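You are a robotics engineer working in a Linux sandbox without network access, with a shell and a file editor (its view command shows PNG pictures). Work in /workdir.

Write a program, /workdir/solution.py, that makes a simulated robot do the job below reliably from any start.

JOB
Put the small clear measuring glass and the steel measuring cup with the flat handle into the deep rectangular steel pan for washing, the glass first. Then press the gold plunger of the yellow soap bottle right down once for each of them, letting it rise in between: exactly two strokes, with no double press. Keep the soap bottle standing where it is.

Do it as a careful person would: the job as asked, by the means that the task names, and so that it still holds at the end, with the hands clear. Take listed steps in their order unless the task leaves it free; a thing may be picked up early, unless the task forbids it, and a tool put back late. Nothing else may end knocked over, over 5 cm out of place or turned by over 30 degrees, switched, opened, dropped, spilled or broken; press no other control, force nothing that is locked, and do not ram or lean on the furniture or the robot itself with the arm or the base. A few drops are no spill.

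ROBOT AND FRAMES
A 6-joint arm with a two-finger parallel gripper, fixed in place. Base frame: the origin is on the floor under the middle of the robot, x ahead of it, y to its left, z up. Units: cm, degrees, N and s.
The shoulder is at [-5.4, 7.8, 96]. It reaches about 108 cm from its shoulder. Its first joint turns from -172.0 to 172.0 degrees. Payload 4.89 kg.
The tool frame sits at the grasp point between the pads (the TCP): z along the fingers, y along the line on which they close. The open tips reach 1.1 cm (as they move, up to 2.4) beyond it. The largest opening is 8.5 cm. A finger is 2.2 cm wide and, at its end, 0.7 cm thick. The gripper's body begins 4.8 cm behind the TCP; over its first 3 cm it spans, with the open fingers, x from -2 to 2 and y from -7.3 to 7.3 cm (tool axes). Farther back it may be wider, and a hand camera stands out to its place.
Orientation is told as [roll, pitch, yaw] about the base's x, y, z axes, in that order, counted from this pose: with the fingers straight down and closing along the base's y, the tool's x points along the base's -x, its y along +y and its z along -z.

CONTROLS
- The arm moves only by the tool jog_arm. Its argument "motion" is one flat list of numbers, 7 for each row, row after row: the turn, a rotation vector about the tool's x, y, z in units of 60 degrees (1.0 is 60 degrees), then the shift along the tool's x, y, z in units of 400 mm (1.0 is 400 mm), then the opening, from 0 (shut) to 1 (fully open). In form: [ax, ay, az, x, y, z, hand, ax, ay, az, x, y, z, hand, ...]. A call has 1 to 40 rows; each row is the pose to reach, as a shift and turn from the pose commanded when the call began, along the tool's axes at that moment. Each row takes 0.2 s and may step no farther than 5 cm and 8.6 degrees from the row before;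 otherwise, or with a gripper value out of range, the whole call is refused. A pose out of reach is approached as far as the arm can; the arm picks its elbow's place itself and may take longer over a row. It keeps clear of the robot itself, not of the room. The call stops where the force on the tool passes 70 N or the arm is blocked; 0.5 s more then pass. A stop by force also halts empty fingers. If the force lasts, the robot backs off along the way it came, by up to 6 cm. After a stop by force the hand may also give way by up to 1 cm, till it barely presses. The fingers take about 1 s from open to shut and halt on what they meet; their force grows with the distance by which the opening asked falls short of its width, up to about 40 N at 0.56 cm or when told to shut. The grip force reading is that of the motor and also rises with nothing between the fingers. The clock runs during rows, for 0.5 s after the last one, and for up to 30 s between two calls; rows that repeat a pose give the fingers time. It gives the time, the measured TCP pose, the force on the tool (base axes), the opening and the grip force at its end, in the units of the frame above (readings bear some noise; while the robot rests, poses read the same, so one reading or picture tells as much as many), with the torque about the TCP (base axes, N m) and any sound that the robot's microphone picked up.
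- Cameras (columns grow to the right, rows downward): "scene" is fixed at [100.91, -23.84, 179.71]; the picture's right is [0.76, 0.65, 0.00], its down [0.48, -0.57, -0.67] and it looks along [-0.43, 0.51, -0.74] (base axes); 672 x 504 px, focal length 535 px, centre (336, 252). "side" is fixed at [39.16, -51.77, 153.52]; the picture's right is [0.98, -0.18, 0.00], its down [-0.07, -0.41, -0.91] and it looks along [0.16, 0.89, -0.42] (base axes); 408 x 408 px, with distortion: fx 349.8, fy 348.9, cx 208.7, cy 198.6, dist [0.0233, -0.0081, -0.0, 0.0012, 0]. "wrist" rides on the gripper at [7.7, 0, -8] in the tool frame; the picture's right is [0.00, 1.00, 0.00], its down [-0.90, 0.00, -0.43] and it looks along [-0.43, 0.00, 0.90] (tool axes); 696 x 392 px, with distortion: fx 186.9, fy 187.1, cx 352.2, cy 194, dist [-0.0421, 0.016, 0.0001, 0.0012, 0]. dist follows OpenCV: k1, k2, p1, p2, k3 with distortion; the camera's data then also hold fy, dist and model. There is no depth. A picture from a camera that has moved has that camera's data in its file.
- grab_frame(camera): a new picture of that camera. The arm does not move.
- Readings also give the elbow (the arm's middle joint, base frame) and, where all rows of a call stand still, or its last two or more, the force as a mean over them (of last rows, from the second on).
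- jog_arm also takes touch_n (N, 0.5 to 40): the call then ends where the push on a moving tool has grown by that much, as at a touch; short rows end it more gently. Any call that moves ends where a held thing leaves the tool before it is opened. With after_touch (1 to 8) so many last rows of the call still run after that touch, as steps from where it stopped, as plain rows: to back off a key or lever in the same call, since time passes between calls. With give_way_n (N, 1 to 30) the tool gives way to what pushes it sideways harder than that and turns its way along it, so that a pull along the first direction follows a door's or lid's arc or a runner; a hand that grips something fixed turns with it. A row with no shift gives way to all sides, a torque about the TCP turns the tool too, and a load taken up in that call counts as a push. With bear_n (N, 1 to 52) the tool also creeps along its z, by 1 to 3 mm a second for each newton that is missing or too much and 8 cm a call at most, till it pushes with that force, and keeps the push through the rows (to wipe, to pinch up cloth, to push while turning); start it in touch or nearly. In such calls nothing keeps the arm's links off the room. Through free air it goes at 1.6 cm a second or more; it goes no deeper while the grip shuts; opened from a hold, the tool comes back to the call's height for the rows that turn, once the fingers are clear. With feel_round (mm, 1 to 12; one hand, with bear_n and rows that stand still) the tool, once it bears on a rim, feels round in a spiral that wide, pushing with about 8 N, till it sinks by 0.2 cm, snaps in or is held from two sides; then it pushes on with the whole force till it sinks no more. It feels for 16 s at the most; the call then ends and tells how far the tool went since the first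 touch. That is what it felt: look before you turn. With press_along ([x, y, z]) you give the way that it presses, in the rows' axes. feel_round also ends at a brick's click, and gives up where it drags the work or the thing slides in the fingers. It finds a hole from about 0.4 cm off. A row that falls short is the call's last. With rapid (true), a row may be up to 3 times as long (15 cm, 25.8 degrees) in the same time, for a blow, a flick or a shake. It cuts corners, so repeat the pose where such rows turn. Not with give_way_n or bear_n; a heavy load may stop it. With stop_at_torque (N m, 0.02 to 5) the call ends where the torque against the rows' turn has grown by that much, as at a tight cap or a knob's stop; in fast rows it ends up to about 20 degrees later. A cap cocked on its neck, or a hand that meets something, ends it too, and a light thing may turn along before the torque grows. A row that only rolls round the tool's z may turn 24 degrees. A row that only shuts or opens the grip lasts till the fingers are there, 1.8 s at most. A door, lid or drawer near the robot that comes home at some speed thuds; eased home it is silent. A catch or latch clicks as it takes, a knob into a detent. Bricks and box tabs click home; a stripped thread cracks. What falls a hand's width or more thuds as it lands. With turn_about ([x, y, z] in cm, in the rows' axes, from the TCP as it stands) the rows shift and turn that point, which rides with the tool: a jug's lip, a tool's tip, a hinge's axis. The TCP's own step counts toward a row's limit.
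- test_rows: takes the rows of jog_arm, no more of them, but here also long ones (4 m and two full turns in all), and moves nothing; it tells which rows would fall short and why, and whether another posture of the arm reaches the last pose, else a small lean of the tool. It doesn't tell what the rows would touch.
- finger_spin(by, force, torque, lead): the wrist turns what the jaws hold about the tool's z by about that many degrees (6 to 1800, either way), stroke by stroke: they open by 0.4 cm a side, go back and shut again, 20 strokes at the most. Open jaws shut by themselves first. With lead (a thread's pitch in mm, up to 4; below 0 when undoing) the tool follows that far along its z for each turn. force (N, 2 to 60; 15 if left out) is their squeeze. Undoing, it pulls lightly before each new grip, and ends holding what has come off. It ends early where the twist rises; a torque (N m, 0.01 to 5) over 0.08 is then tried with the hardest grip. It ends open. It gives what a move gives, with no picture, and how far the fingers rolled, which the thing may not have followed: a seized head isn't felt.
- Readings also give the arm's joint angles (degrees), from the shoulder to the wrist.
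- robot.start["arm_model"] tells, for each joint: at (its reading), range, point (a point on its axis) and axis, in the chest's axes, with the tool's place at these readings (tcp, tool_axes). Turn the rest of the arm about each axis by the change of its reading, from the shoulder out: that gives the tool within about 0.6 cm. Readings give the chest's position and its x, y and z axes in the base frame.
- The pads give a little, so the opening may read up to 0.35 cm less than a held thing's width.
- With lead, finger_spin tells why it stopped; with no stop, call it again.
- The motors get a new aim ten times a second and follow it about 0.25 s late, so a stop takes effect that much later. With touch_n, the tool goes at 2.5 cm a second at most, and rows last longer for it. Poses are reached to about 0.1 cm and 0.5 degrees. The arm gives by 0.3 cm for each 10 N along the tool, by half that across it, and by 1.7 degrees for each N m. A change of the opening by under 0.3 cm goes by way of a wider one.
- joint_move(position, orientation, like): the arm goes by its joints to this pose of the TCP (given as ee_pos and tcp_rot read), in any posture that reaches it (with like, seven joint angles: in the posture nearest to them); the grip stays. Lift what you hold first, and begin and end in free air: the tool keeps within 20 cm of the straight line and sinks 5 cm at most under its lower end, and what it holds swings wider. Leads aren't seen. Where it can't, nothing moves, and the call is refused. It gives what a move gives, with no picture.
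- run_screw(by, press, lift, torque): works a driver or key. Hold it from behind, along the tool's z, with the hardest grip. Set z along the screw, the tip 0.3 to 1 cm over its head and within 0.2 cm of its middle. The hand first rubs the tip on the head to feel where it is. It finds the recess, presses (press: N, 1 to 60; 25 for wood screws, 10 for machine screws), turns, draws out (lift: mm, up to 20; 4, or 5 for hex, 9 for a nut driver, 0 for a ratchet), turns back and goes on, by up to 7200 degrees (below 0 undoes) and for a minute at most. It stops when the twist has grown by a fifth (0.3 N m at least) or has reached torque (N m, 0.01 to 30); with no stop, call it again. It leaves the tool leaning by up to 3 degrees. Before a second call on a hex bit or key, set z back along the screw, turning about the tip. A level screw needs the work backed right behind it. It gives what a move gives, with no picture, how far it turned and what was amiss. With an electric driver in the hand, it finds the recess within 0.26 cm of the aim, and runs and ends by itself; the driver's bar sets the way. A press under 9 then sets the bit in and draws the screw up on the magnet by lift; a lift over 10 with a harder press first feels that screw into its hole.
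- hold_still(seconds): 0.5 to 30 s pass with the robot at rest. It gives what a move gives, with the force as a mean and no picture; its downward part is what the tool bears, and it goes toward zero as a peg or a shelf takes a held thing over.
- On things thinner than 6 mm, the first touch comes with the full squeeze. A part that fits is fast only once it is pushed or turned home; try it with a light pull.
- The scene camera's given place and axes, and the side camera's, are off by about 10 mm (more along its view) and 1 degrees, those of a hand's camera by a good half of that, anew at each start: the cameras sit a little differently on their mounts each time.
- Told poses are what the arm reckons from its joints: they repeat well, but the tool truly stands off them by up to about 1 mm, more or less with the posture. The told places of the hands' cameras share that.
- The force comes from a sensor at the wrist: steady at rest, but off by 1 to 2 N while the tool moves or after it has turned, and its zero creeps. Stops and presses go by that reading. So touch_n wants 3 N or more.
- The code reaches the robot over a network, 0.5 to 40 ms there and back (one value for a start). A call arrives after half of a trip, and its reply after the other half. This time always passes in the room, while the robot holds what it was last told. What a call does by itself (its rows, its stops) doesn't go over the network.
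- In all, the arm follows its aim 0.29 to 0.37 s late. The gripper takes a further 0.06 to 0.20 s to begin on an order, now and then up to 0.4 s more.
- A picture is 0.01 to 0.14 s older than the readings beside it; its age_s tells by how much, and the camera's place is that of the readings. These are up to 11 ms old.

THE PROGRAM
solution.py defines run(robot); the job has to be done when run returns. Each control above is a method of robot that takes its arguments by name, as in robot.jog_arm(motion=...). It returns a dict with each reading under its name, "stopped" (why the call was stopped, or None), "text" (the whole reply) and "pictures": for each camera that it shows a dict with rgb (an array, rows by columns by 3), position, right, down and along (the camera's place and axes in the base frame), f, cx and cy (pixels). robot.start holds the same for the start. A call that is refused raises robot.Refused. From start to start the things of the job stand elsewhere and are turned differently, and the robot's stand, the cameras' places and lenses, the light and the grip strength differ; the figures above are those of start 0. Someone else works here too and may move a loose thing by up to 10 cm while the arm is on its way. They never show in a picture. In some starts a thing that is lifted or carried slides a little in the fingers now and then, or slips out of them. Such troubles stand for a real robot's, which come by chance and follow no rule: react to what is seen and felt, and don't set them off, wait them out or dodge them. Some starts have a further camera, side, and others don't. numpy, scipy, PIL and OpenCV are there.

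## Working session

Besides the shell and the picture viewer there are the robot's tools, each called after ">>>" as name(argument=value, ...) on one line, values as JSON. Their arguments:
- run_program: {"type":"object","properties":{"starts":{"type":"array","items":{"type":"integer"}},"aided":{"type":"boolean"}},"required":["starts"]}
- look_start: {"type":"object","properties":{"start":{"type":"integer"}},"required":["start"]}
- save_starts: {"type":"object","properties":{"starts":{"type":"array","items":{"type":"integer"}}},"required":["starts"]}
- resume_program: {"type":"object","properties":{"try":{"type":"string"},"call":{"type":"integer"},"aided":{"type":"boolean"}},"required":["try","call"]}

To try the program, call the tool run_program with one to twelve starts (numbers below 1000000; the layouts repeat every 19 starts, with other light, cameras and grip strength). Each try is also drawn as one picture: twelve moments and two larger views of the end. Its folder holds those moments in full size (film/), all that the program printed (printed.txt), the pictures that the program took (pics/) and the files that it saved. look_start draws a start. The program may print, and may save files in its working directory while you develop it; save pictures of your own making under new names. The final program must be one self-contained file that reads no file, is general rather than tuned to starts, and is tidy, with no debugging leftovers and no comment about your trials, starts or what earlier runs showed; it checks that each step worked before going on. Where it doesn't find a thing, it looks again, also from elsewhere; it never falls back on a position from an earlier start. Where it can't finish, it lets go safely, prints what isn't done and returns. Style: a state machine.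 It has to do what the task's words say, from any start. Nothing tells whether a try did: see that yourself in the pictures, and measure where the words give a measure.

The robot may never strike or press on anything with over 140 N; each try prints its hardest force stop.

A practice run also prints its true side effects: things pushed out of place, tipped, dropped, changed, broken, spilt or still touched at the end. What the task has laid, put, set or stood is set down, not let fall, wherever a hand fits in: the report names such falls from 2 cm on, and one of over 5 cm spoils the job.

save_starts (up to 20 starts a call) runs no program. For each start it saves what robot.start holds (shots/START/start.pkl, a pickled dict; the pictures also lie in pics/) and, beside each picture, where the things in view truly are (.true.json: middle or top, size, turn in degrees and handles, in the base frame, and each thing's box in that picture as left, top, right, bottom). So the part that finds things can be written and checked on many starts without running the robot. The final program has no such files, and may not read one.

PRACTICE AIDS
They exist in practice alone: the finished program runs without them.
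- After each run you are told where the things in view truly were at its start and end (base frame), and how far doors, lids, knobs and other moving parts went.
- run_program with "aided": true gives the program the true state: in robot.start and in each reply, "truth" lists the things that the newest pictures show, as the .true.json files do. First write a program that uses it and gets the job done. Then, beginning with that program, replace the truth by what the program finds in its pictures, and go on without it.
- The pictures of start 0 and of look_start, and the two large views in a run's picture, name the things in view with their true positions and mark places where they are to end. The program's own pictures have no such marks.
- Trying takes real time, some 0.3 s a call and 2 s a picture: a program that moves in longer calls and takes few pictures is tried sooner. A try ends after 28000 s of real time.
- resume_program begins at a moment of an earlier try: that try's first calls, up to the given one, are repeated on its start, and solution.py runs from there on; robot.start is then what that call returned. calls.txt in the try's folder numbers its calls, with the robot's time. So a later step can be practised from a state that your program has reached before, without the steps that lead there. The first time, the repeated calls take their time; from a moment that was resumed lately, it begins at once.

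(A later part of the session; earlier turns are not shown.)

View /workdir/pics/m_side.png

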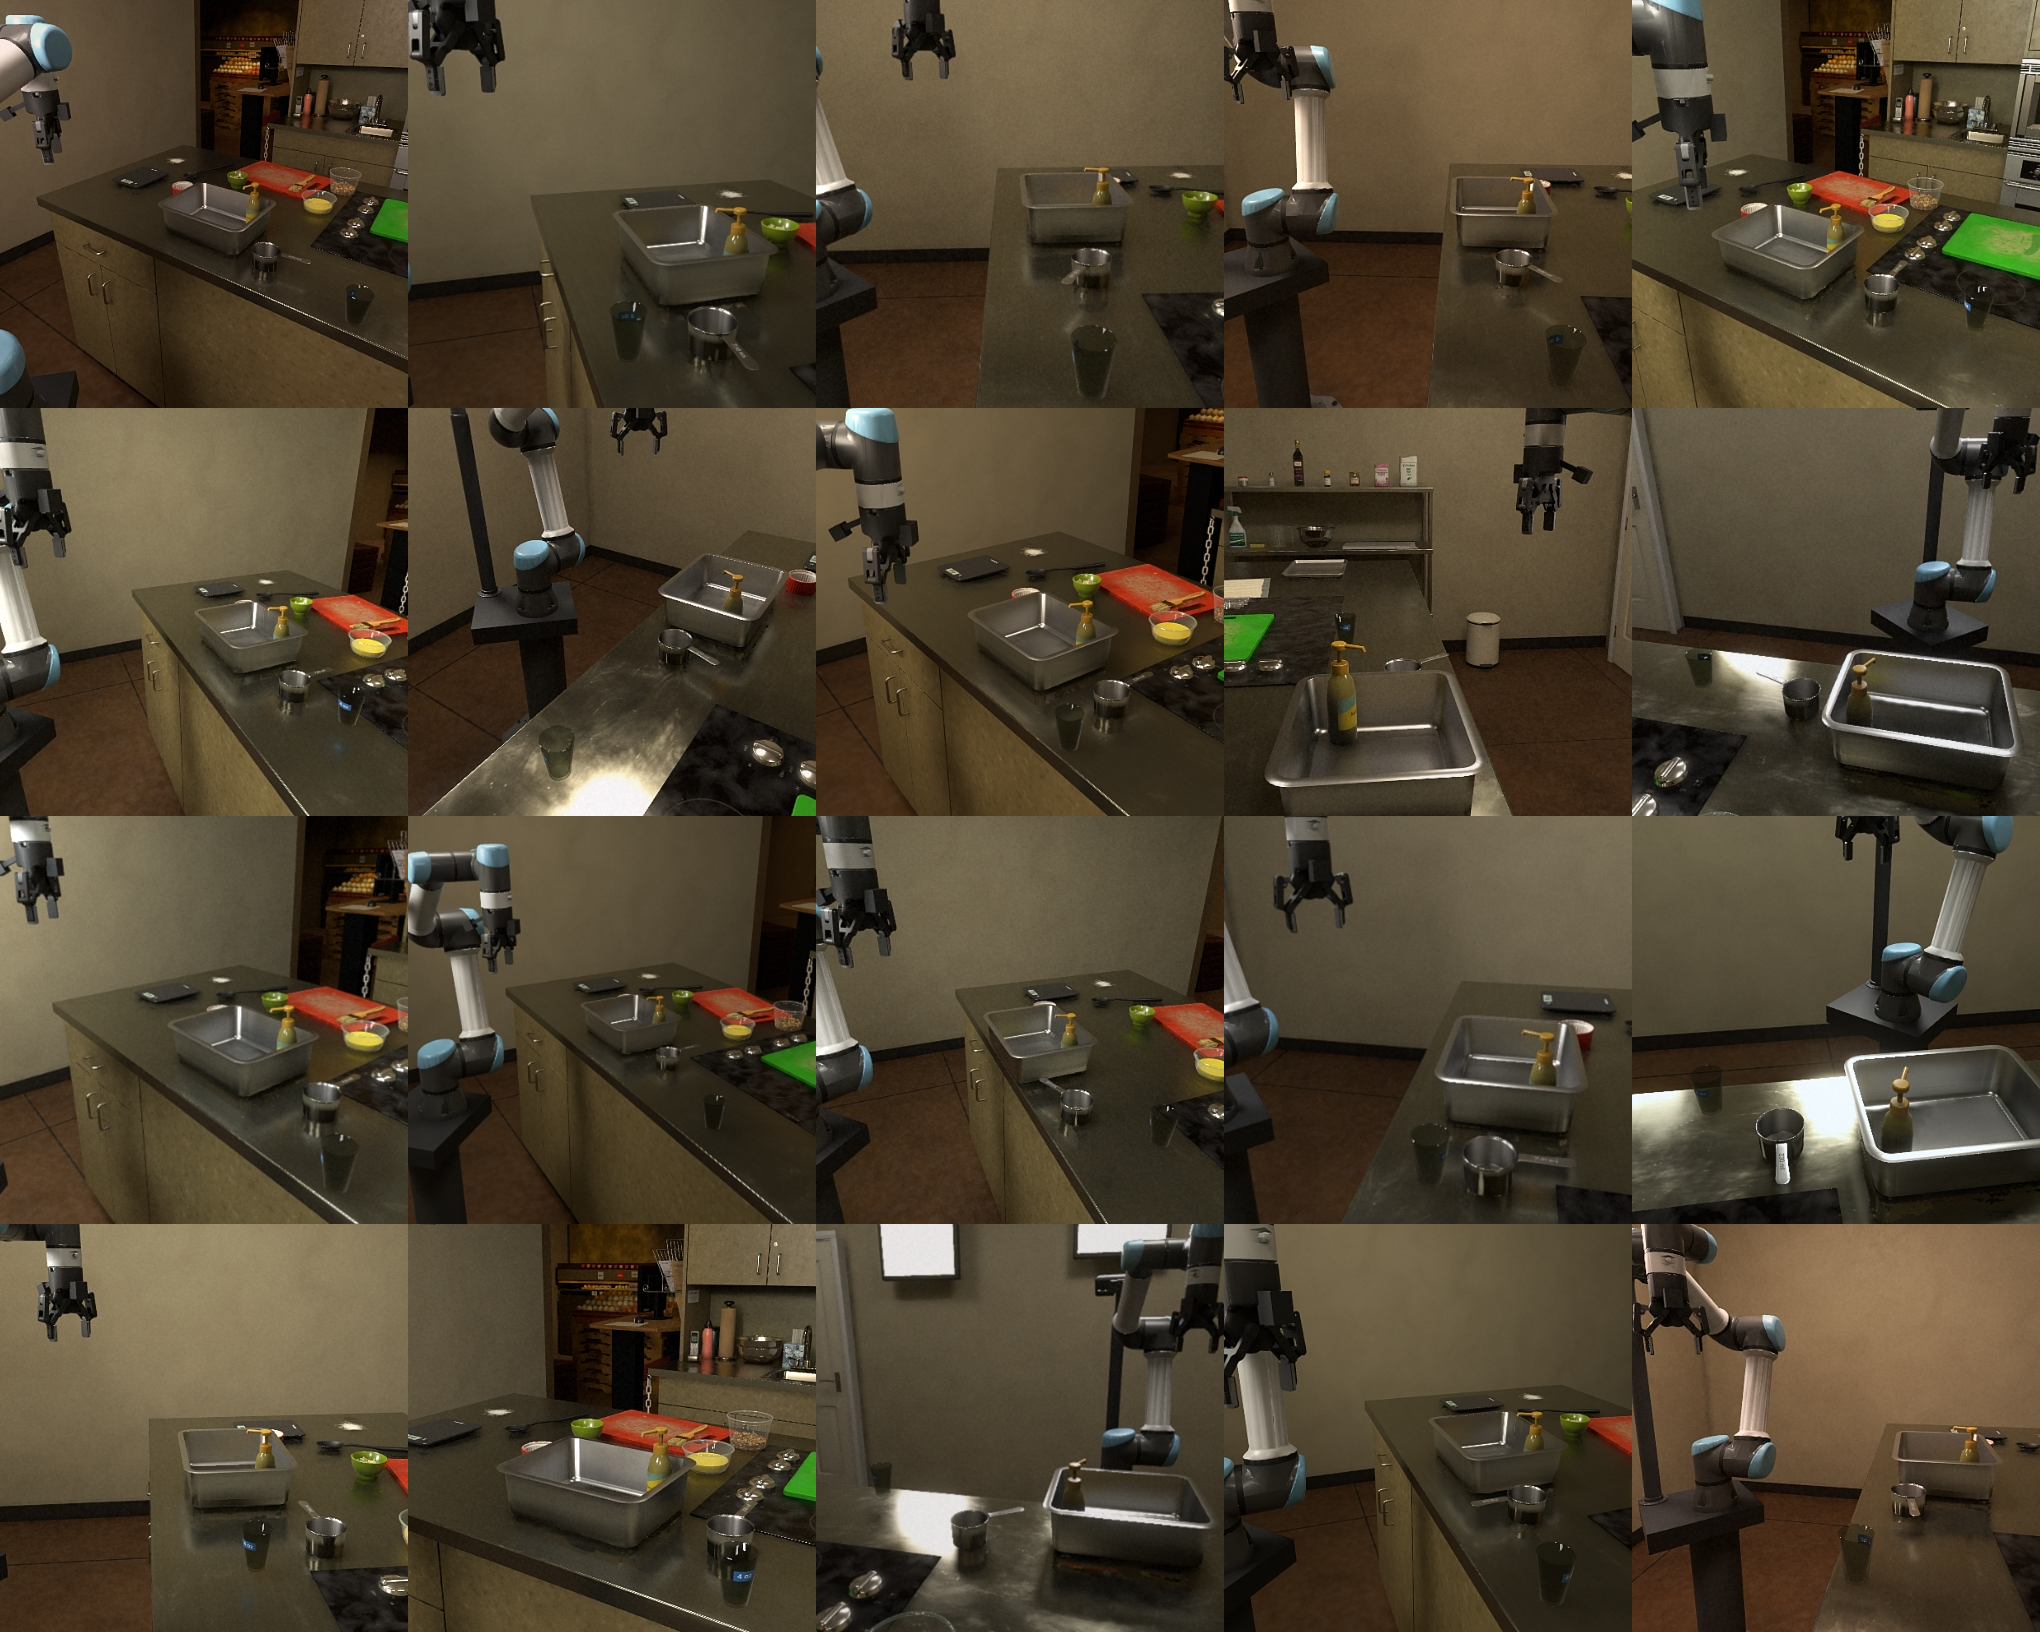

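```bash
cd /workdir; mkdir -p dev; cat > dev/kin.py <<'EOF'
import numpy as np
from scipy.spatial.transform import Rotation as Rot
DOWN=np.diag([-1.,1.,-1.])
def rot(v): return Rot.from_rotvec(np.radians(v)).as_matrix()
def tool(heading, lean=0., lean_heading=None):
    """heading: direction of tool x (camera side); lean: fingers lean toward lean_heading (default heading)"""
    R=rot([0,0,heading+180])@DOWN
    h=np.radians(heading if lean_heading is None else lean_heading)
    return rot(lean*np.array([np.sin(h),-np.cos(h),0]))@R
class Kin:
    def __init__(s,start):
        m=start['arm_model']; k=[i for i,r in enumerate(m['range']) if r[1]>r[0]]; s.k=k
        A=np.array(start['chest axes']).T; c=np.array(start['chest position'])
        s.at=np.array(m['at'])[k]; s.lim=np.array(m['range'])[k]
        s.pt=np.array(m['point'])[k]@A.T+c; s.ax=np.array(m['axis'])[k]@A.T
        s.p0=A@np.array(m['tcp'])+c; s.R0=A@np.array(m['tool_axes']).T
    def fk(s,q):
        R=np.eye(3);t=np.zeros(3);P=[];X=[]
        for a,p,d in zip(s.ax,s.pt,q-s.at):
            P.append(R@p+t);X.append(R@a)
            Q=rot(a*d); t=t+R@(p-Q@p); R=R@Q
        return R@s.p0+t,R@s.R0,np.array(P),np.array(X)
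    def ik(s,p,R,q):
        q=np.array(q,float)
        for _ in range(60):
            p1,R1,P,X=s.fk(q)
            e=np.r_[p-p1,30*Rot.from_matrix(R@R1.T).as_rotvec()]
            if np.abs(e).max()<0.02: return q
            J=np.r_[np.cross(X,p1-P).T,30*X.T]
            d=np.degrees(np.linalg.solve(J.T@J+0.5*np.eye(6),J.T@e))
            q+=d*min(1,25/np.abs(d).max()); q[2]=max(q[2],3)
        return None
EOF
python3 -c "
import pickle,sys; sys.path.insert(0,'dev')
from kin import *
d=pickle.load(open('shots/4/start.pkl','rb')); K=Kin(d); q0=K.at
for z in [97,100,113,120,130]:
  for lean in [0,10,20,30,45]:
    last=None
    for r in np.arange(70,110,0.5):
        q=K.ik(np.array([6+r,0,z]),tool(180,lean,0),q0)
        if q is None or q[2]<15: break
        last=(r,q.round(0))
    print(z,lean,last)
"
python3 -c "
from PIL import Image
c=[(1,'scene',(470,0,672,150)),(7,'scene',(0,0,220,230)),(11,'scene',(0,0,200,220)),(4,'scene',(90,0,250,170)),(7,'side',(0,30,150,210)),(8,'side',(250,0,400,150))]
o=Image.new('RGB',(1500,1000))
for j,(s,cam,b) in enumerate(c):
    i=Image.open(f'shots/{s}/pics/000_{cam}.png').crop(b); k=500/max(i.size); i=i.resize((int(i.width*k),int(i.height*k)),Image.LANCZOS).point(lambda v:int(255*(v/255)**0.6))
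    o.paste(i,((j%3)*500,(j//3)*500))
o.save('pics/hand.png')
"
```

```text
97 0 (np.float64(88.0), array([-9., 65., 15., 80., 90., -9.]))
97 10 (np.float64(92.5), array([-9., 65., 17., 92., 88., -9.]))
97 20 (np.float64(97.0), array([ -9.,  68.,  16., 104.,  87.,  -8.]))
97 30 (np.float64(101.0), array([ -9.,  71.,  15., 115.,  86.,  -8.]))
97 45 (np.float64(105.0), array([ -9.,  73.,  20., 137.,  84.,  -6.]))
100 0 (np.float64(86.5), array([-9., 60., 19., 80., 90., -9.]))
100 10 (np.float64(91.5), array([-9., 63., 18., 90., 88., -9.]))
100 20 (np.float64(96.0), array([ -9.,  65.,  18., 102.,  87.,  -8.]))
100 30 (np.float64(100.0), array([ -9.,  67.,  18., 115.,  86.,  -8.]))
100 45 (np.float64(105.0), array([ -9.,  73.,  15., 133.,  84.,  -6.]))
113 0 (np.float64(80.5), array([-10.,  51.,  18.,  69.,  90., -10.]))
113 10 (np.float64(86.0), array([-9., 54., 16., 79., 88., -9.]))
113 20 (np.float64(91.0), array([-9., 55., 16., 92., 87., -9.]))
113 30 (np.float64(95.5), array([ -9.,  57.,  18., 105.,  85.,  -8.]))
113 45 (np.float64(101.5), array([ -9.,  63.,  16., 124.,  84.,  -6.]))
120 0 (np.float64(76.0), array([-10.,  45.,  17.,  62.,  90., -10.]))
120 10 (np.float64(81.5), array([-10.,  47.,  18.,  74.,  88., -10.]))
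120 20 (np.float64(87.0), array([-10.,  49.,  17.,  86.,  87.,  -9.]))
120 30 (np.float64(92.0), array([-10.,  52.,  18.,  99.,  85.,  -8.]))
120 45 (np.float64(98.5), array([-10.,  56.,  18., 119.,  83.,  -7.]))
130 0 None
130 10 (np.float64(73.5), array([-11.,  38.,  17.,  65.,  88., -11.]))
130 20 (np.float64(79.5), array([-11.,  40.,  18.,  78.,  86., -10.]))
130 30 (np.float64(85.5), array([-11.,  44.,  17.,  90.,  85.,  -9.]))
130 45 (np.float64(93.0), array([-10.,  48.,  18., 111.,  83.,  -7.]))
```

View /workdir/pics/hand.png

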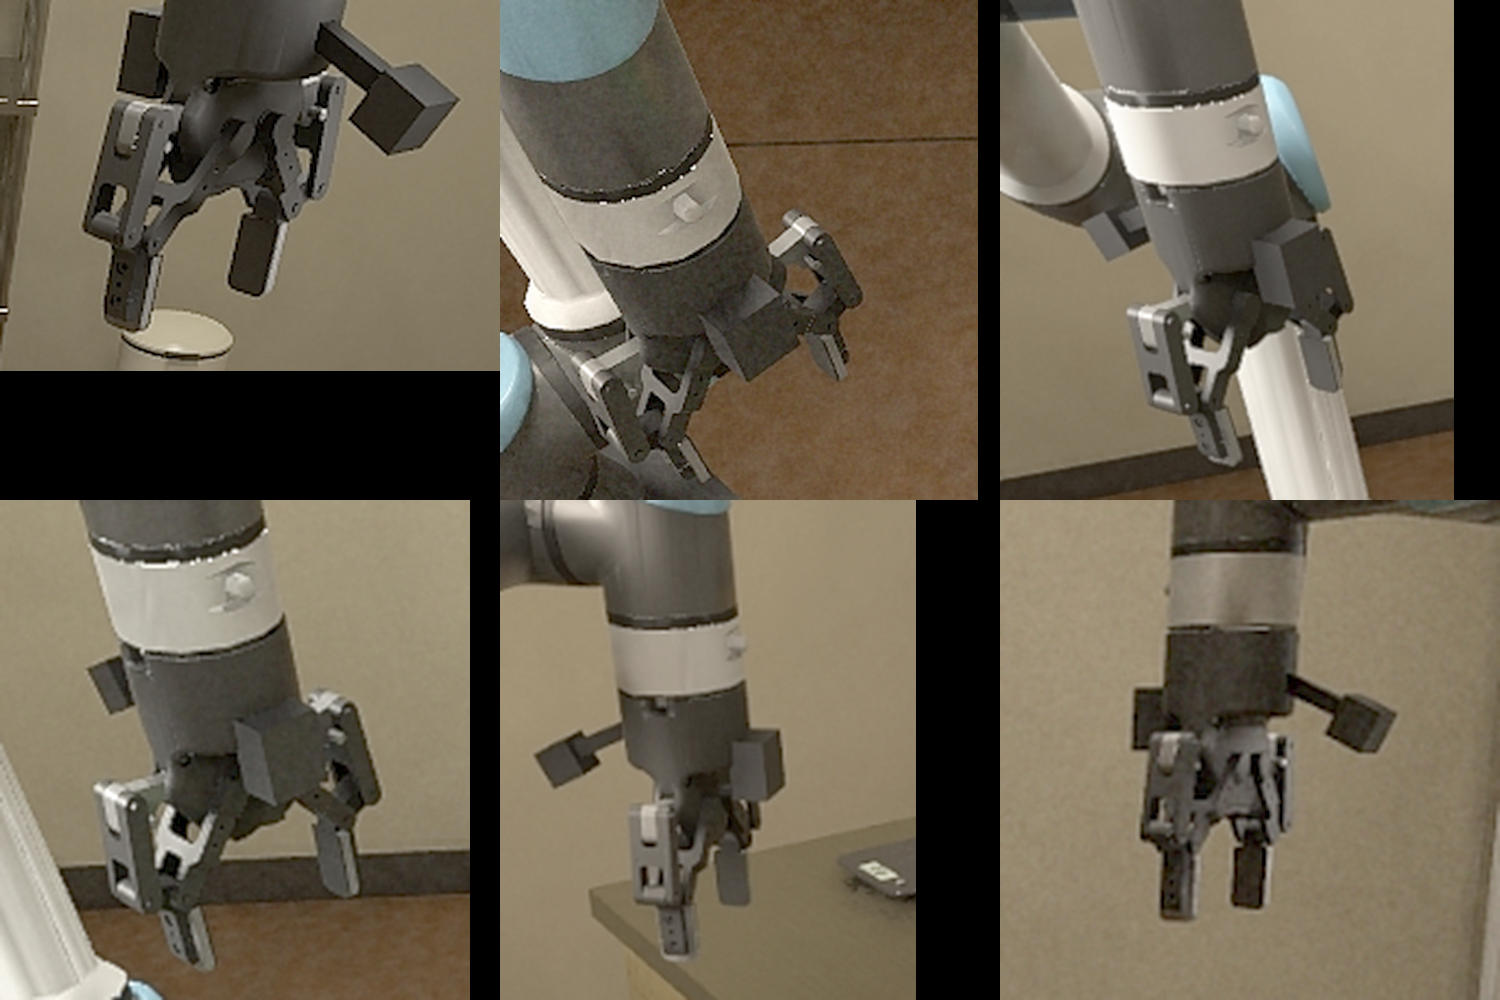

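```bash
cd /workdir; cat dev/kin.py > solution.py; cat >> solution.py <<'EOF'
import pickle, time
class Arm:
    def __init__(s,robot):
        s.r=robot; s.last=robot.start; s.K=Kin(robot.start); s.hand=1.0; s.log=[]
    @property
    def p(s): return np.array(s.last['ee_pos'])
    @property
    def R(s): return Rot.from_euler('xyz',s.last['tcp_rot'],degrees=True).as_matrix()@DOWN
    def move(s,p,R=None,hand=None,step=4.0,turn=7.5,**kw):
        p=np.array(p,float); R=s.R if R is None else R
        if hand is not None: s.hand=hand
        d=s.R.T@(p-s.p); w=Rot.from_matrix(s.R.T@R).as_rotvec(degrees=True)
        n=int(max(1,np.ceil(np.linalg.norm(d)/step),np.ceil(np.linalg.norm(w)/turn)))
        m=[]
        for i in range(1,n+1): m+=list(w*i/n/60)+list(d*i/n/40)+[s.hand]
        s.last=s.r.jog_arm(motion=[float(x) for x in m],**kw)
        print('move',p.round(1),'->',s.last['ee_pos'],s.last['tcp_rot'],s.last['stopped'],s.last['ft_force'],s.last['finger_gap'],s.last['grasp_force'],s.last['joint angles'],list(s.last.get('pictures',{})),s.last['time_s'])
        return s.last
    def snap(s,tag,cam='wrist'):
        r=s.r.grab_frame(camera=cam); s.log.append((tag,r)); return r
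def run(robot):
    a=Arm(robot); T={t['name']:t for t in robot.start['truth']}
    g=np.array(T['measuring glass']['centre']); c=np.array(T['measuring cup']['centre']); pan=np.array(T['steel pan']['centre']); pump=np.array(T['soap pump']['handles'][0])
    r=a.move([60,25,128],tool(180+20)); print(r.keys()); print(r['text'])
    r=a.snap('s1'); print(r.keys()); print(r['text'])
    a.move([70,5,125],tool(180+20,10,20)); a.snap('s2')
    a.move([g[0],g[1],115],tool(180)); a.snap('g1')
    a.move([g[0],g[1],106],tool(180)); a.snap('g2')
    a.move([g[0],g[1],108],tool(90)); a.snap('g3')
    a.move([g[0]-4,g[1],108],tool(20,25,20)); a.snap('g4')
    a.move([c[0],c[1],120],tool(45)); a.snap('c0')
    a.move([c[0],c[1],108],tool(45)); a.snap('c1')
    a.move([c[0],c[1],122],tool(135)); 
    a.move([pan[0],pan[1],122],tool(225)); a.snap('p1')
    a.move([pump[0],pump[1],118],tool(225)); a.snap('p2')
    a.move([pump[0],pump[1],118],tool(225),hand=0); a.snap('p3')
    pickle.dump(a.log,open('log.pkl','wb'))
EOF
```

```text
(no output)
```

>>> run_program(starts=[0], aided=true)

```text
start 0: the program ran to its end; ended at 26 s after 23 calls; force stops 0; side effects: none; picture: runs/002_start0/film.png
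truly, at the start (base frame, cm): measuring glass middle [81.5, 3.9, 98.2], turned -167.0 degrees; steel pan middle [58.2, 50.7, 99.0], turned -45.0 degrees; measuring cup middle [71.5, 25.7, 96.6], turned -38.0 degrees; soap pump middle [69.1, 47.2, 110.8], slid to -0.0 (shut 0.0, open 1.2)
truly, at the end (base frame, cm): measuring glass middle [81.5, 3.9, 98.2], turned -167.0 degrees; steel pan middle [58.2, 50.7, 99.0], turned -45.0 degrees; measuring cup middle [71.5, 25.7, 96.6], turned -38.0 degrees; soap pump middle [69.1, 47.2, 110.8], slid to -0.0 (shut 0.0, open 1.2); soap bottle middle [69.9, 47.5, 101.3], turned -45.0 degrees; butter dish middle [98.7, 59.2, 96.8], turned -45.0 degrees; front right hob knob middle [99.5, 38.5, 95.6], turned to 0.0 degrees (shut 0.0, open 240.0); front left hob knob middle [105.3, 44.0, 95.6], turned to 0.0 degrees (shut 0.0, open 240.0); ramekin middle [49.7, 80.3, 96.3], turned -45.0 degrees; pinch bowl middle [74.0, 86.0, 96.8], turned -45.0 degrees
truly, parts that move: soap pump slides from 0 (shut) to 12 (open) mm: -0 at the start, -0 to -0 on the way, -0 at the end; front right hob knob turns from 0 (shut) to 240 (open) degrees: 0 at the start, 0 to 0 on the way, 0 at the end; front left hob knob turns from 0 (shut) to 240 (open) degrees: 0 at the start, 0 to 0 on the way, 0 at the end
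> [60.0, 24.94, 128.03] [0.0, 0.1, 20.1] None [-0.1, -0.7, 1.4] 8.51 0.1 [11.8, 16.4, 0.0, 50.3, 66.6, 90.0, -8.3] [] 3.0
dict_keys(['stopped', 'text', 'time_s', 'ee_pos', 'tcp_rot', 'ft_force', 'torque', 'finger_gap', 'grasp_force', 'joint angles', 'elbow', "joints allow a turn about the tool's z of", 'chest position', 'chest axes', 'truth', 'pictures'])
time_s: 3.0
ee_pos: [60.0, 24.94, 128.03]
tcp_rot: [0.0, 0.1, 20.1]
ft_force: [-0.1, -0.7, 1.4]
torque: [0.08, 0.02, 0.02]
finger_gap: 8.51
grasp_force: 0.1
joint angles: [11.8, 16.4, 0.0, 50.3, 66.6, 90.0, -8.3]
elbow: [17.6, 3.1, 136.82]
joints allow a turn about the tool's z of: [180.0, -160.0]
chest position: [-0.03, 0.01, 96.0]
chest axes: [[1.0, -0.0001, 0.0001], [0.0001, 1.0, 0.0], [-0.0001, 0.0, 1.0]]
dict_keys(['stopped', 'text', 'taken', 'truth', 'pictures'])
taken
move [ 70.   5. 125.] -> [69.94, 4.97, 124.98] [0.0, -9.9, 19.7] None [0.2, -0.3, 0.2] 8.51 0.1 [-9.5, 14.8, 0.0, 60.1, 83.6, 85.2, -28.8] [] 5.0
move [ 81.5   3.9 115. ] -> [81.56, 4.04, 115.06] [0.1, -0.3, 0.2] None [-0.8, -0.9, 1.2] 8.51 0.0 [-7.2, 38.4, 0.0, 37.0, 75.7, 89.8, -7.4] [] 6.4
move [ 81.5   3.9 106. ] -> [81.44, 3.83, 105.99] [-0.1, 0.2, 0.2] None [0.1, -0.6, 1.0] 8.51 0.0 [-7.3, 36.4, 0.0, 53.6, 89.8, 90.1, -7.5] [] 7.8
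move [ 81.5   3.9 108. ] -> [81.49, 3.89, 107.95] [-0.1, 0.1, -90.3] None [-1.2, -1.2, -0.5] 8.51 0.1 [-7.3, 36.5, 0.0, 50.5, 86.9, 89.9, 83.0] [] 11.0
move [ 77.5   3.9 108. ] -> [77.53, 3.95, 108.0] [0.1, 25.3, -160.0] None [0.7, -0.2, -1.2] 8.51 0.1 [-12.1, 18.1, 0.0, 87.1, 127.0, 76.9, 150.4] [] 13.6
move [ 71.5  25.7 120. ] -> [71.48, 25.67, 119.99] [0.2, -0.1, -134.9] None [-0.3, -1.9, -0.9] 8.51 0.0 [10.5, 30.5, 0.0, 42.2, 72.8, 90.2, 145.4] [] 15.6
move [ 71.5  25.7 108. ] -> [71.44, 25.72, 108.06] [-0.3, 0.1, -135.0] None [-0.5, -1.9, -0.2] 8.51 0.0 [10.4, 27.9, 0.0, 64.0, 91.8, 89.7, 145.4] [] 16.8
move [ 71.5  25.7 122. ] -> [71.56, 25.72, 121.92] [0.0, 0.2, -45.1] None [-0.2, -1.1, -0.2] 8.51 0.0 [10.4, 32.1, 0.0, 36.8, 68.8, 89.8, 55.4] [] 20.0
move [ 58.2  50.7 122. ] -> [58.1, 50.72, 121.89] [-0.4, 0.0, 45.3] None [-0.1, -0.1, 0.9] 8.51 0.0 [33.7, 37.4, 0.0, 28.0, 65.5, 90.3, -11.5] [] 23.2
move [ 69.9  47.5 118. ] -> [67.88, 47.91, 118.57] [0.3, -0.3, 44.7] None [-0.1, -0.1, 1.4] 8.51 0.1 [27.8, 54.2, 0.0, 1.9, 56.3, 89.7, -16.9] [] 24.6
move [ 69.9  47.5 118. ] -> [68.26, 47.76, 118.32] [-0.1, -0.3, 45.0] None [-0.5, 0.2, 1.5] 0.0 12.8 [27.7, 54.5, 0.0, 1.7, 56.6, 90.0, -17.4] [] 26.0
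```

```bash
cd /workdir; ls runs/002_start0 runs/002_start0/pics | head -40; cat runs/002_start0/calls.txt | head -5 | cut -c1-200; python3 -c "
import pickle
from PIL import Image
L=pickle.load(open('runs/002_start0/log.pkl','rb'))
o=Image.new('RGB',(696*3,392*4))
for j,(t,r) in enumerate(L):
    o.paste(Image.fromarray(r['pictures']['wrist']['rgb']),((j%3)*696,(j//3)*392))
o.save('pics/w.png')
"
```

```text
runs/002_start0:
calls.txt
film
film.png
log.pkl
pics
printed.txt
solution.py

runs/002_start0/pics:
000_scene.json
000_scene.png
000_side.json
000_side.png
000_wrist.json
000_wrist.png
002_wrist.json
002_wrist.png
004_wrist.json
004_wrist.png
007_wrist.json
007_wrist.png
009_wrist.json
009_wrist.png
011_wrist.json
011_wrist.png
014_wrist.json
014_wrist.png
016_wrist.json
016_wrist.png
018_wrist.json
018_wrist.png
022_wrist.json
022_wrist.png
024_wrist.json
024_wrist.png
027_wrist.json
027_wrist.png
1 3.0 s jog_arm
2 3.0 s grab_frame
3 5.0 s jog_arm
4 5.0 s grab_frame
5 6.4 s jog_arm
```

View /workdir/pics/w.png

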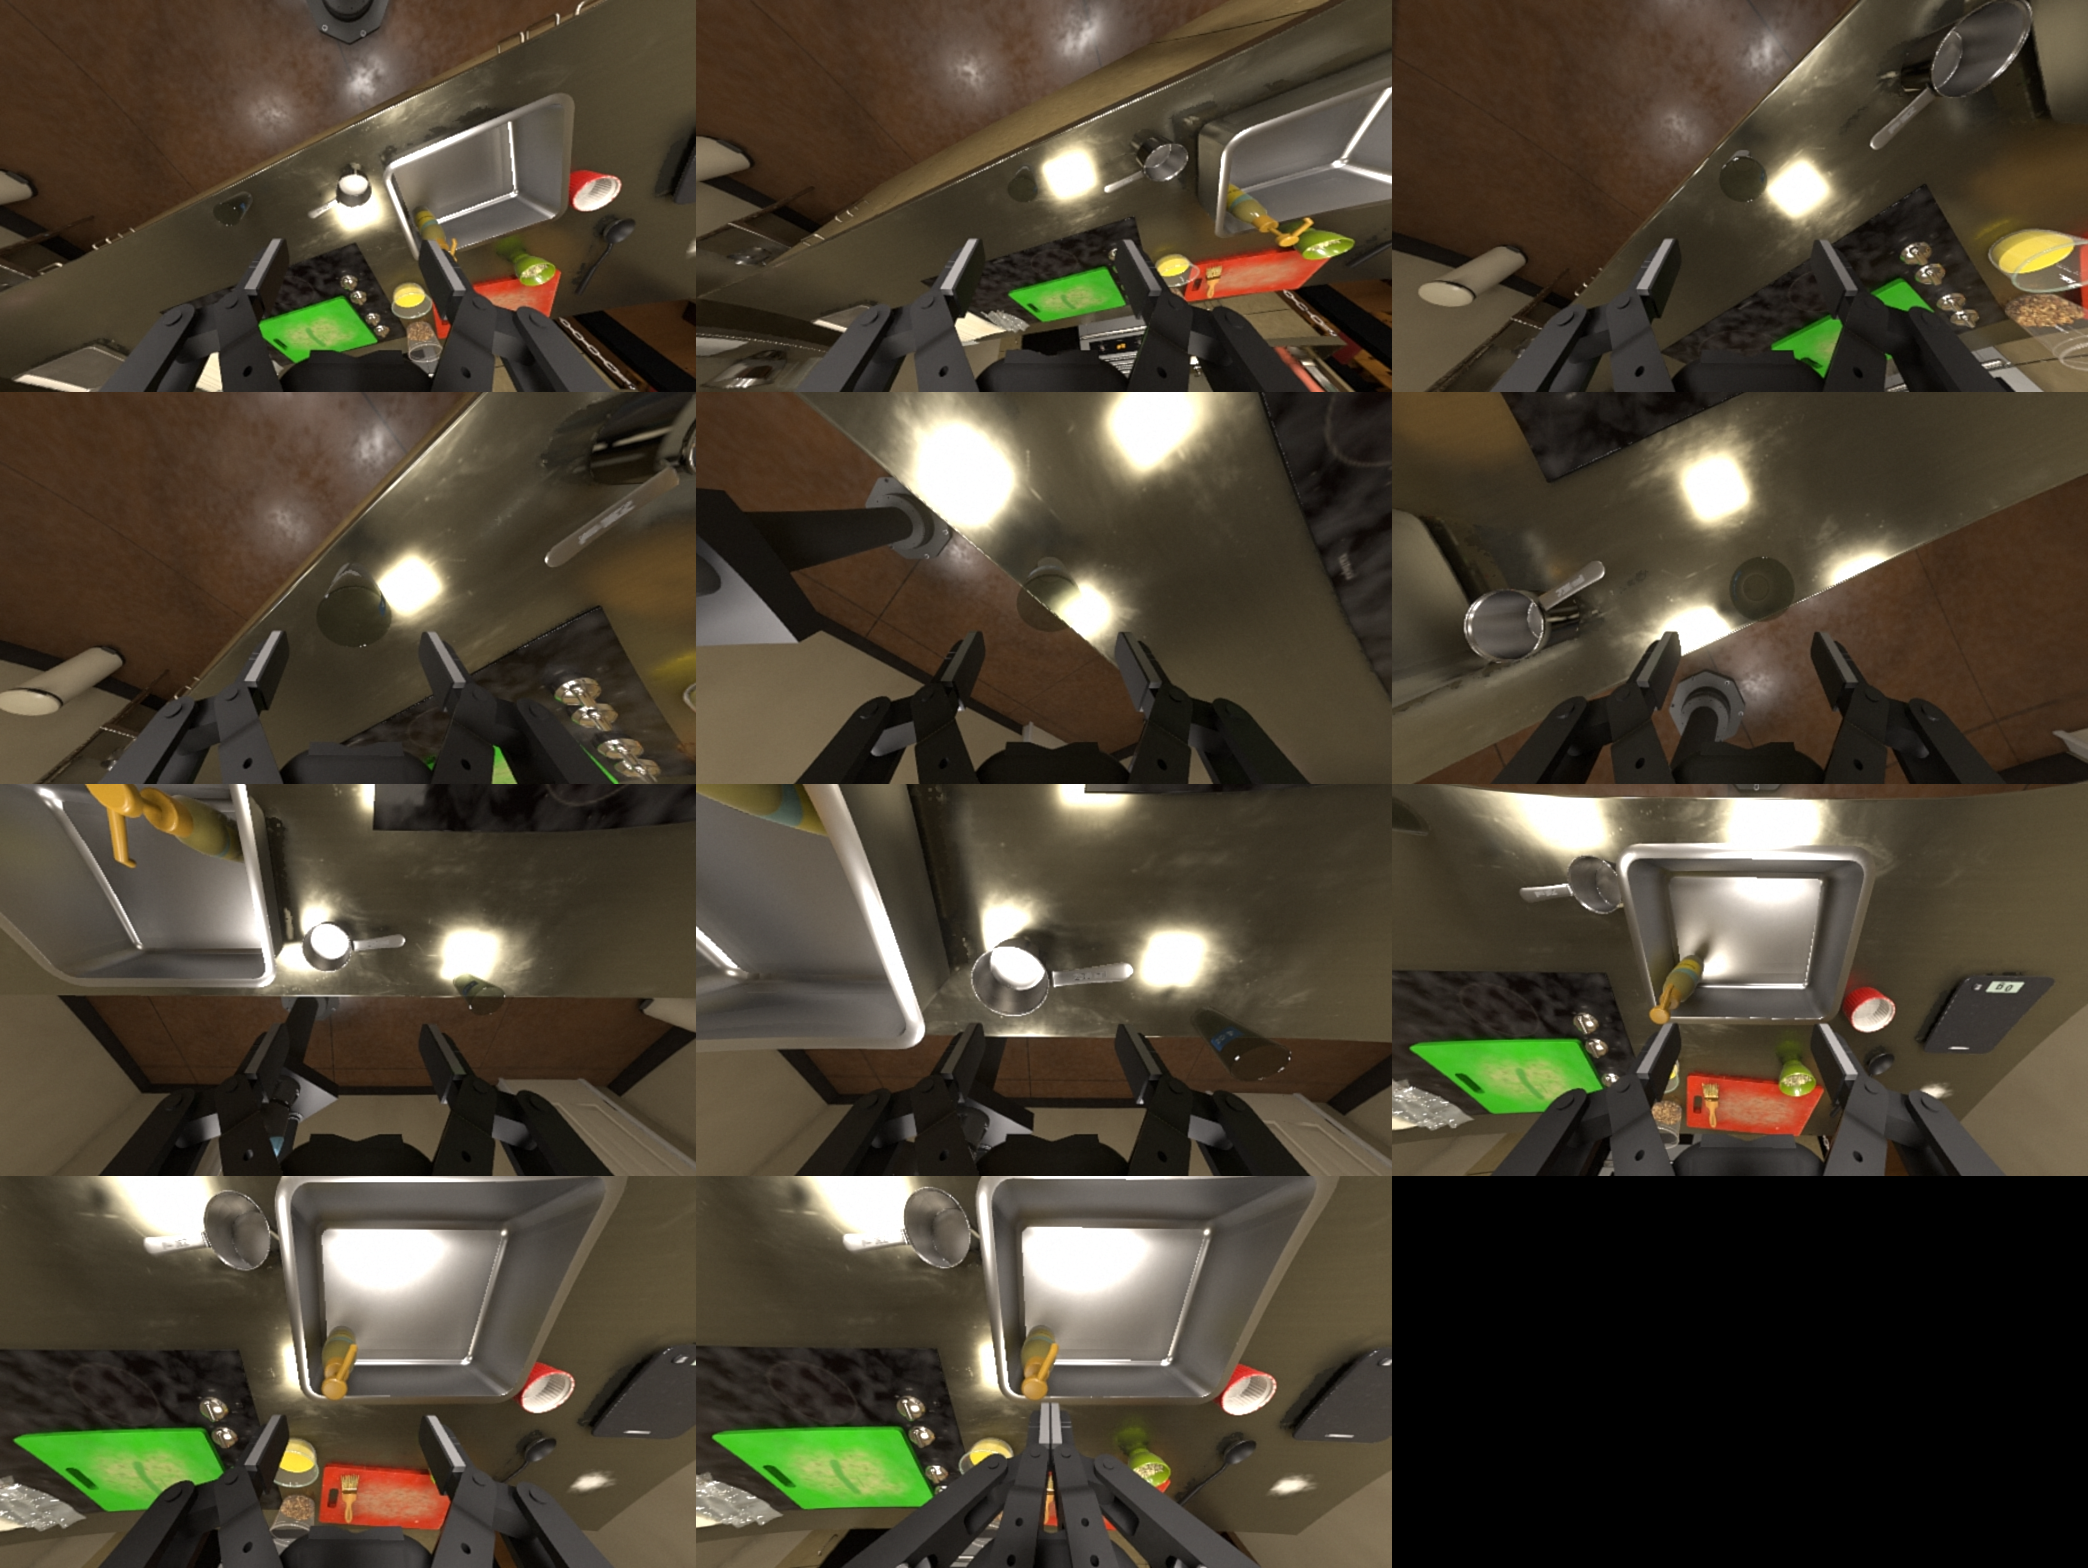

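```bash
cd /workdir; python3 - <<'EOF'
s=open('solution.py').read()
s=s[:s.index('def run(robot)')]
s=s.replace("print('move'","if s.verbose: print('move'").replace("s.log=[]","s.log=[]; s.verbose=False")
open('dev/base.py','w').write(s)
s+='''
def run(robot):
    a=Arm(robot); T={t['name']:t for t in robot.start['truth']}
    g=np.array(T['measuring glass']['centre']); c=np.array(T['measuring cup']['centre']); pan=np.array(T['steel pan']['centre']); pump=np.array(T['soap pump']['handles'][0])
    def at(p,dx,dy,z): return [p[0]+dx,p[1]+dy,z]
    a.move(at(pan,0,0,124),tool(225)); a.snap('p')
    a.move(at(pan,0,0,122),tool(135)); a.snap('p')
    a.move(at(pan,0,0,122),tool(60)); a.snap('p')
    a.move(at(pan,0,0,122),tool(135))
    a.move(at(pan,0,0,122),tool(225))
    a.move(at(pan,0,0,122),tool(315)); a.snap('p')
    a.move(at(pan,-3,-3,116),tool(225)); a.snap('b')
    a.move(at(pan,-3,2,112),tool(170)); a.snap('b')
    a.move(at(pan,2,-6,112),tool(270)); a.snap('b')
    a.move(at(pan,0,-6,122),tool(225))
    a.move(at(c,-5,-2,120),tool(200))
    a.move(at(c,-5,-2,105),tool(200)); a.snap('c')
    a.move(at(c,-3,-5,105),tool(290)); a.snap('c')
    a.move(at(g,0,0,112),tool(200))
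    a.move(at(g,-8,-8,104),tool(225)); a.snap('g')
    a.move(at(g,-7,-7,100),tool(225,20,45)); a.snap('g')
    a.move(at(g,0,0,108),tool(225)); a.snap('g')
    a.move(at(g,0,0,122),tool(225))
    a.move(at(pump,0,0,120),tool(225),hand=0)
    a.move(at(pump,0,0,115),tool(225)); a.snap('t')
    z=114.4
    for i in range(14):
        z-=0.15
        a.move(at(pump,0,0,z),tool(225)); r=robot.hold_still(seconds=0.5)
        print(round(z,2),r['ee_pos'],r['ft_force'],r['torque'],[t['now'] for t in a.snap('x')['truth'] if t['name']=='soap pump'])
        if r['ft_force'][2]>35: break
    a.move(at(pump,0,0,120),tool(225))
    pickle.dump(a.log,open('log.pkl','wb'))
'''
open('solution.py','w').write(s)
EOF
```

```text
(no output)
```

>>> run_program(starts=[6], aided=true)

```text
start 6: the program ran to its end; ended at 76 s after 76 calls; force stops 0; side effects: soap pump was pressed out of turn; picture: runs/003_start6/film.png
truly, at the start (base frame, cm): measuring glass middle [88.2, 2.3, 98.2], turned 20.0 degrees; steel pan middle [44.0, 51.1, 99.0], turned -45.0 degrees; measuring cup middle [64.1, 33.9, 96.6], turned 30.0 degrees; soap pump middle [54.9, 47.6, 110.8], slid to -0.0 (shut 0.0, open 1.2)
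truly, at the end (base frame, cm): measuring glass middle [88.2, 2.3, 98.2], turned 20.0 degrees; steel pan middle [44.0, 51.1, 99.0], turned -45.0 degrees; measuring cup middle [64.1, 33.9, 96.6], turned 30.0 degrees; soap pump middle [54.9, 47.6, 110.8], slid to -0.0 (shut 0.0, open 1.2); soap bottle middle [55.7, 47.9, 101.3], turned -45.0 degrees; butter dish middle [91.6, 59.2, 96.8], turned -45.0 degrees; front right hob knob middle [92.4, 38.5, 95.6], turned to 0.0 degrees (shut 0.0, open 240.0); ramekin middle [35.5, 80.8, 96.3], turned -45.0 degrees
truly, parts that move: soap pump slides from 0 (shut) to 12 (open) mm: -0 at the start, -0 to 12 on the way, -0 at the end; front right hob knob turns from 0 (shut) to 240 (open) degrees: 0 at the start, 0 to 0 on the way, 0 at the end; front left hob knob turns from 0 (shut) to 240 (open) degrees: 0 at the start, 0 to 0 on the way, 0 at the end
114.25 [55.57, 47.96, 114.3] [-0.5, -1.7, 0.0] [0.29, -0.08, 0.02] [-0.0]
114.1 [55.61, 47.85, 114.05] [-1.1, -1.2, -0.7] [0.22, -0.16, 0.01] [-0.0]
113.95 [55.49, 47.89, 113.96] [-0.3, -1.1, -0.4] [0.21, -0.06, 0.01] [-0.0]
113.8 [55.66, 47.89, 113.86] [-1.4, -0.8, 1.0] [0.2, -0.16, 0.01] [0.07]
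113.65 [55.58, 47.9, 113.72] [-0.8, -1.0, 1.8] [0.22, -0.1, 0.01] [0.2]
113.5 [55.6, 47.9, 113.54] [-1.6, -1.2, 3.1] [0.16, -0.07, 0.01] [0.39]
113.35 [55.59, 47.9, 113.44] [-1.8, -1.2, 4.4] [0.23, -0.16, 0.01] [0.49]
113.2 [55.61, 47.92, 113.23] [-1.1, -1.5, 6.3] [0.23, -0.05, 0.02] [0.67]
113.05 [55.6, 47.92, 113.09] [-0.8, -1.3, 6.8] [0.12, -0.08, 0.01] [0.82]
112.9 [55.6, 47.92, 112.99] [-1.0, -1.7, 7.6] [0.19, -0.09, 0.02] [0.92]
112.75 [55.61, 47.9, 112.76] [-1.5, -2.2, 9.5] [0.33, -0.1, 0.02] [1.13]
112.6 [55.58, 47.92, 112.71] [-1.1, -0.7, 11.0] [0.21, -0.09, -0.01] [1.2]
112.45 [55.6, 47.9, 112.7] [-1.3, -0.3, 15.1] [0.24, -0.11, 0.03] [1.2]
112.3 [55.59, 47.9, 112.69] [-0.7, -1.1, 23.5] [0.19, -0.06, 0.03] [1.2]
```

```bash
cd /workdir; cat > dev/cam.py <<'EOF'
import numpy as np, cv2, pickle
from scipy.spatial.transform import Rotation as Rot
class Cam:
    def __init__(s,p,mount=np.zeros(6)):
        s.rgb=p['rgb']; A=np.array([p['right'],p['down'],p['along']]); s.c=np.array(p['position'])+A.T@mount[:3]
        s.A=Rot.from_rotvec(np.radians(mount[3:])).as_matrix()@A
        s.f=np.array([p['f'],p.get('fy',p['f'])]); s.pp=np.array([p['cx'],p['cy']]); s.d=np.array(p.get('dist',np.zeros(5)))
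    def proj(s,P):
        Q=(P-s.c)@s.A.T; x=Q[...,0]/Q[...,2]; y=Q[...,1]/Q[...,2]; r=x*x+y*y; k1,k2,p1,p2,k3=s.d
        g=1+r*(k1+r*(k2+r*k3))
        return np.stack([x*g+2*p1*x*y+p2*(r+2*x*x),y*g+p1*(r+2*y*y)+2*p2*x*y],-1)*s.f+s.pp
def rrect(a,b,r,z,n=12):
    o=[]
    for k,(sx,sy) in enumerate([(1,1),(-1,1),(-1,-1),(1,-1)]):
        t=np.radians(90*k+np.linspace(0,90,n)); o.append(np.c_[sx*(a-r)+r*np.cos(t),sy*(b-r)+r*np.sin(t),np.full(n,z)])
    o=np.vstack(o); o=np.vstack([o,o[:1]]); d=np.r_[0,np.cumsum(np.linalg.norm(np.diff(o,axis=0),axis=1))]
    u=np.linspace(0,d[-1],120); return np.stack([np.interp(u,d,o[:,i]) for i in range(3)],1)
def circ(r,z,n=48):
    t=np.linspace(0,2*np.pi,n,endpoint=False); return np.c_[r*np.cos(t),r*np.sin(t),np.full(n,z)]
def place(P,xy,yaw): return P@Rot.from_euler('z',yaw,degrees=True).as_matrix().T+np.r_[xy[:2],0]
def draw(cam,sets,box=None,k=3,gamma=0.7,size=None):
    uv=[cam.proj(P) for P in sets]
    if box is None:
        a=np.vstack(uv); box=np.r_[a.min(0)-12,a.max(0)+12].astype(int); box=np.clip(box,0,[cam.rgb.shape[1],cam.rgb.shape[0]]*2)
    im=cam.rgb[box[1]:box[3],box[0]:box[2]]
    if size: k=size/max(im.shape[:2])
    im=cv2.resize(im,None,fx=k,fy=k,interpolation=cv2.INTER_CUBIC); im=(255*(im/255.)**gamma).astype(np.uint8)
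    for j,u in enumerate(uv):
        for p in u: cv2.circle(im,tuple(np.round((p-box[:2]+.5)*k-.5).astype(int).tolist()),1,[(255,0,0),(0,255,0),(0,255,255),(255,0,255)][j%4],-1)
    return im
def sheet(ims,fn,cols=3):
    H=max(i.shape[0] for i in ims);W=max(i.shape[1] for i in ims); o=np.zeros((H*((len(ims)+cols-1)//cols),W*cols,3),np.uint8)
    for j,i in enumerate(ims): o[(j//cols)*H:(j//cols)*H+i.shape[0],(j%cols)*W:(j%cols)*W+i.shape[1]]=i
    cv2.imwrite(fn,o[...,::-1])
EOF
cat > dev/m1.py <<'EOF'
from cam import *
L=pickle.load(open('runs/003_start6/log.pkl','rb'))
ims=[]
for t,r in L[:4]:
    c=Cam(r['pictures']['wrist'])
    ims.append(draw(c,[place(rrect(16.25,13.25,3,104),[44,51.1],-45),place(rrect(13,10,2,94.2),[44,51.1],-45)],size=800))
sheet(ims,'pics/a.png',2)
EOF
PYTHONPATH=dev python3 dev/m1.py
```

```text
Traceback (most recent call last):
  File "/workdir/dev/m1.py", line 1, in <module>
    from cam import *
  File "/workdir/dev/cam.py", line 1, in <module>
    import numpy as np, cv2, pickle
ModuleNotFoundError: No module named 'cv2'
```

View /workdir/pics/a.png

```text
The path /workdir/pics/a.png does not exist. Please provide a valid path.
```

```bash
cd /workdir; echo $PYTHONPATH; python3 dev/m1.py
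```

```text
(no output)
```

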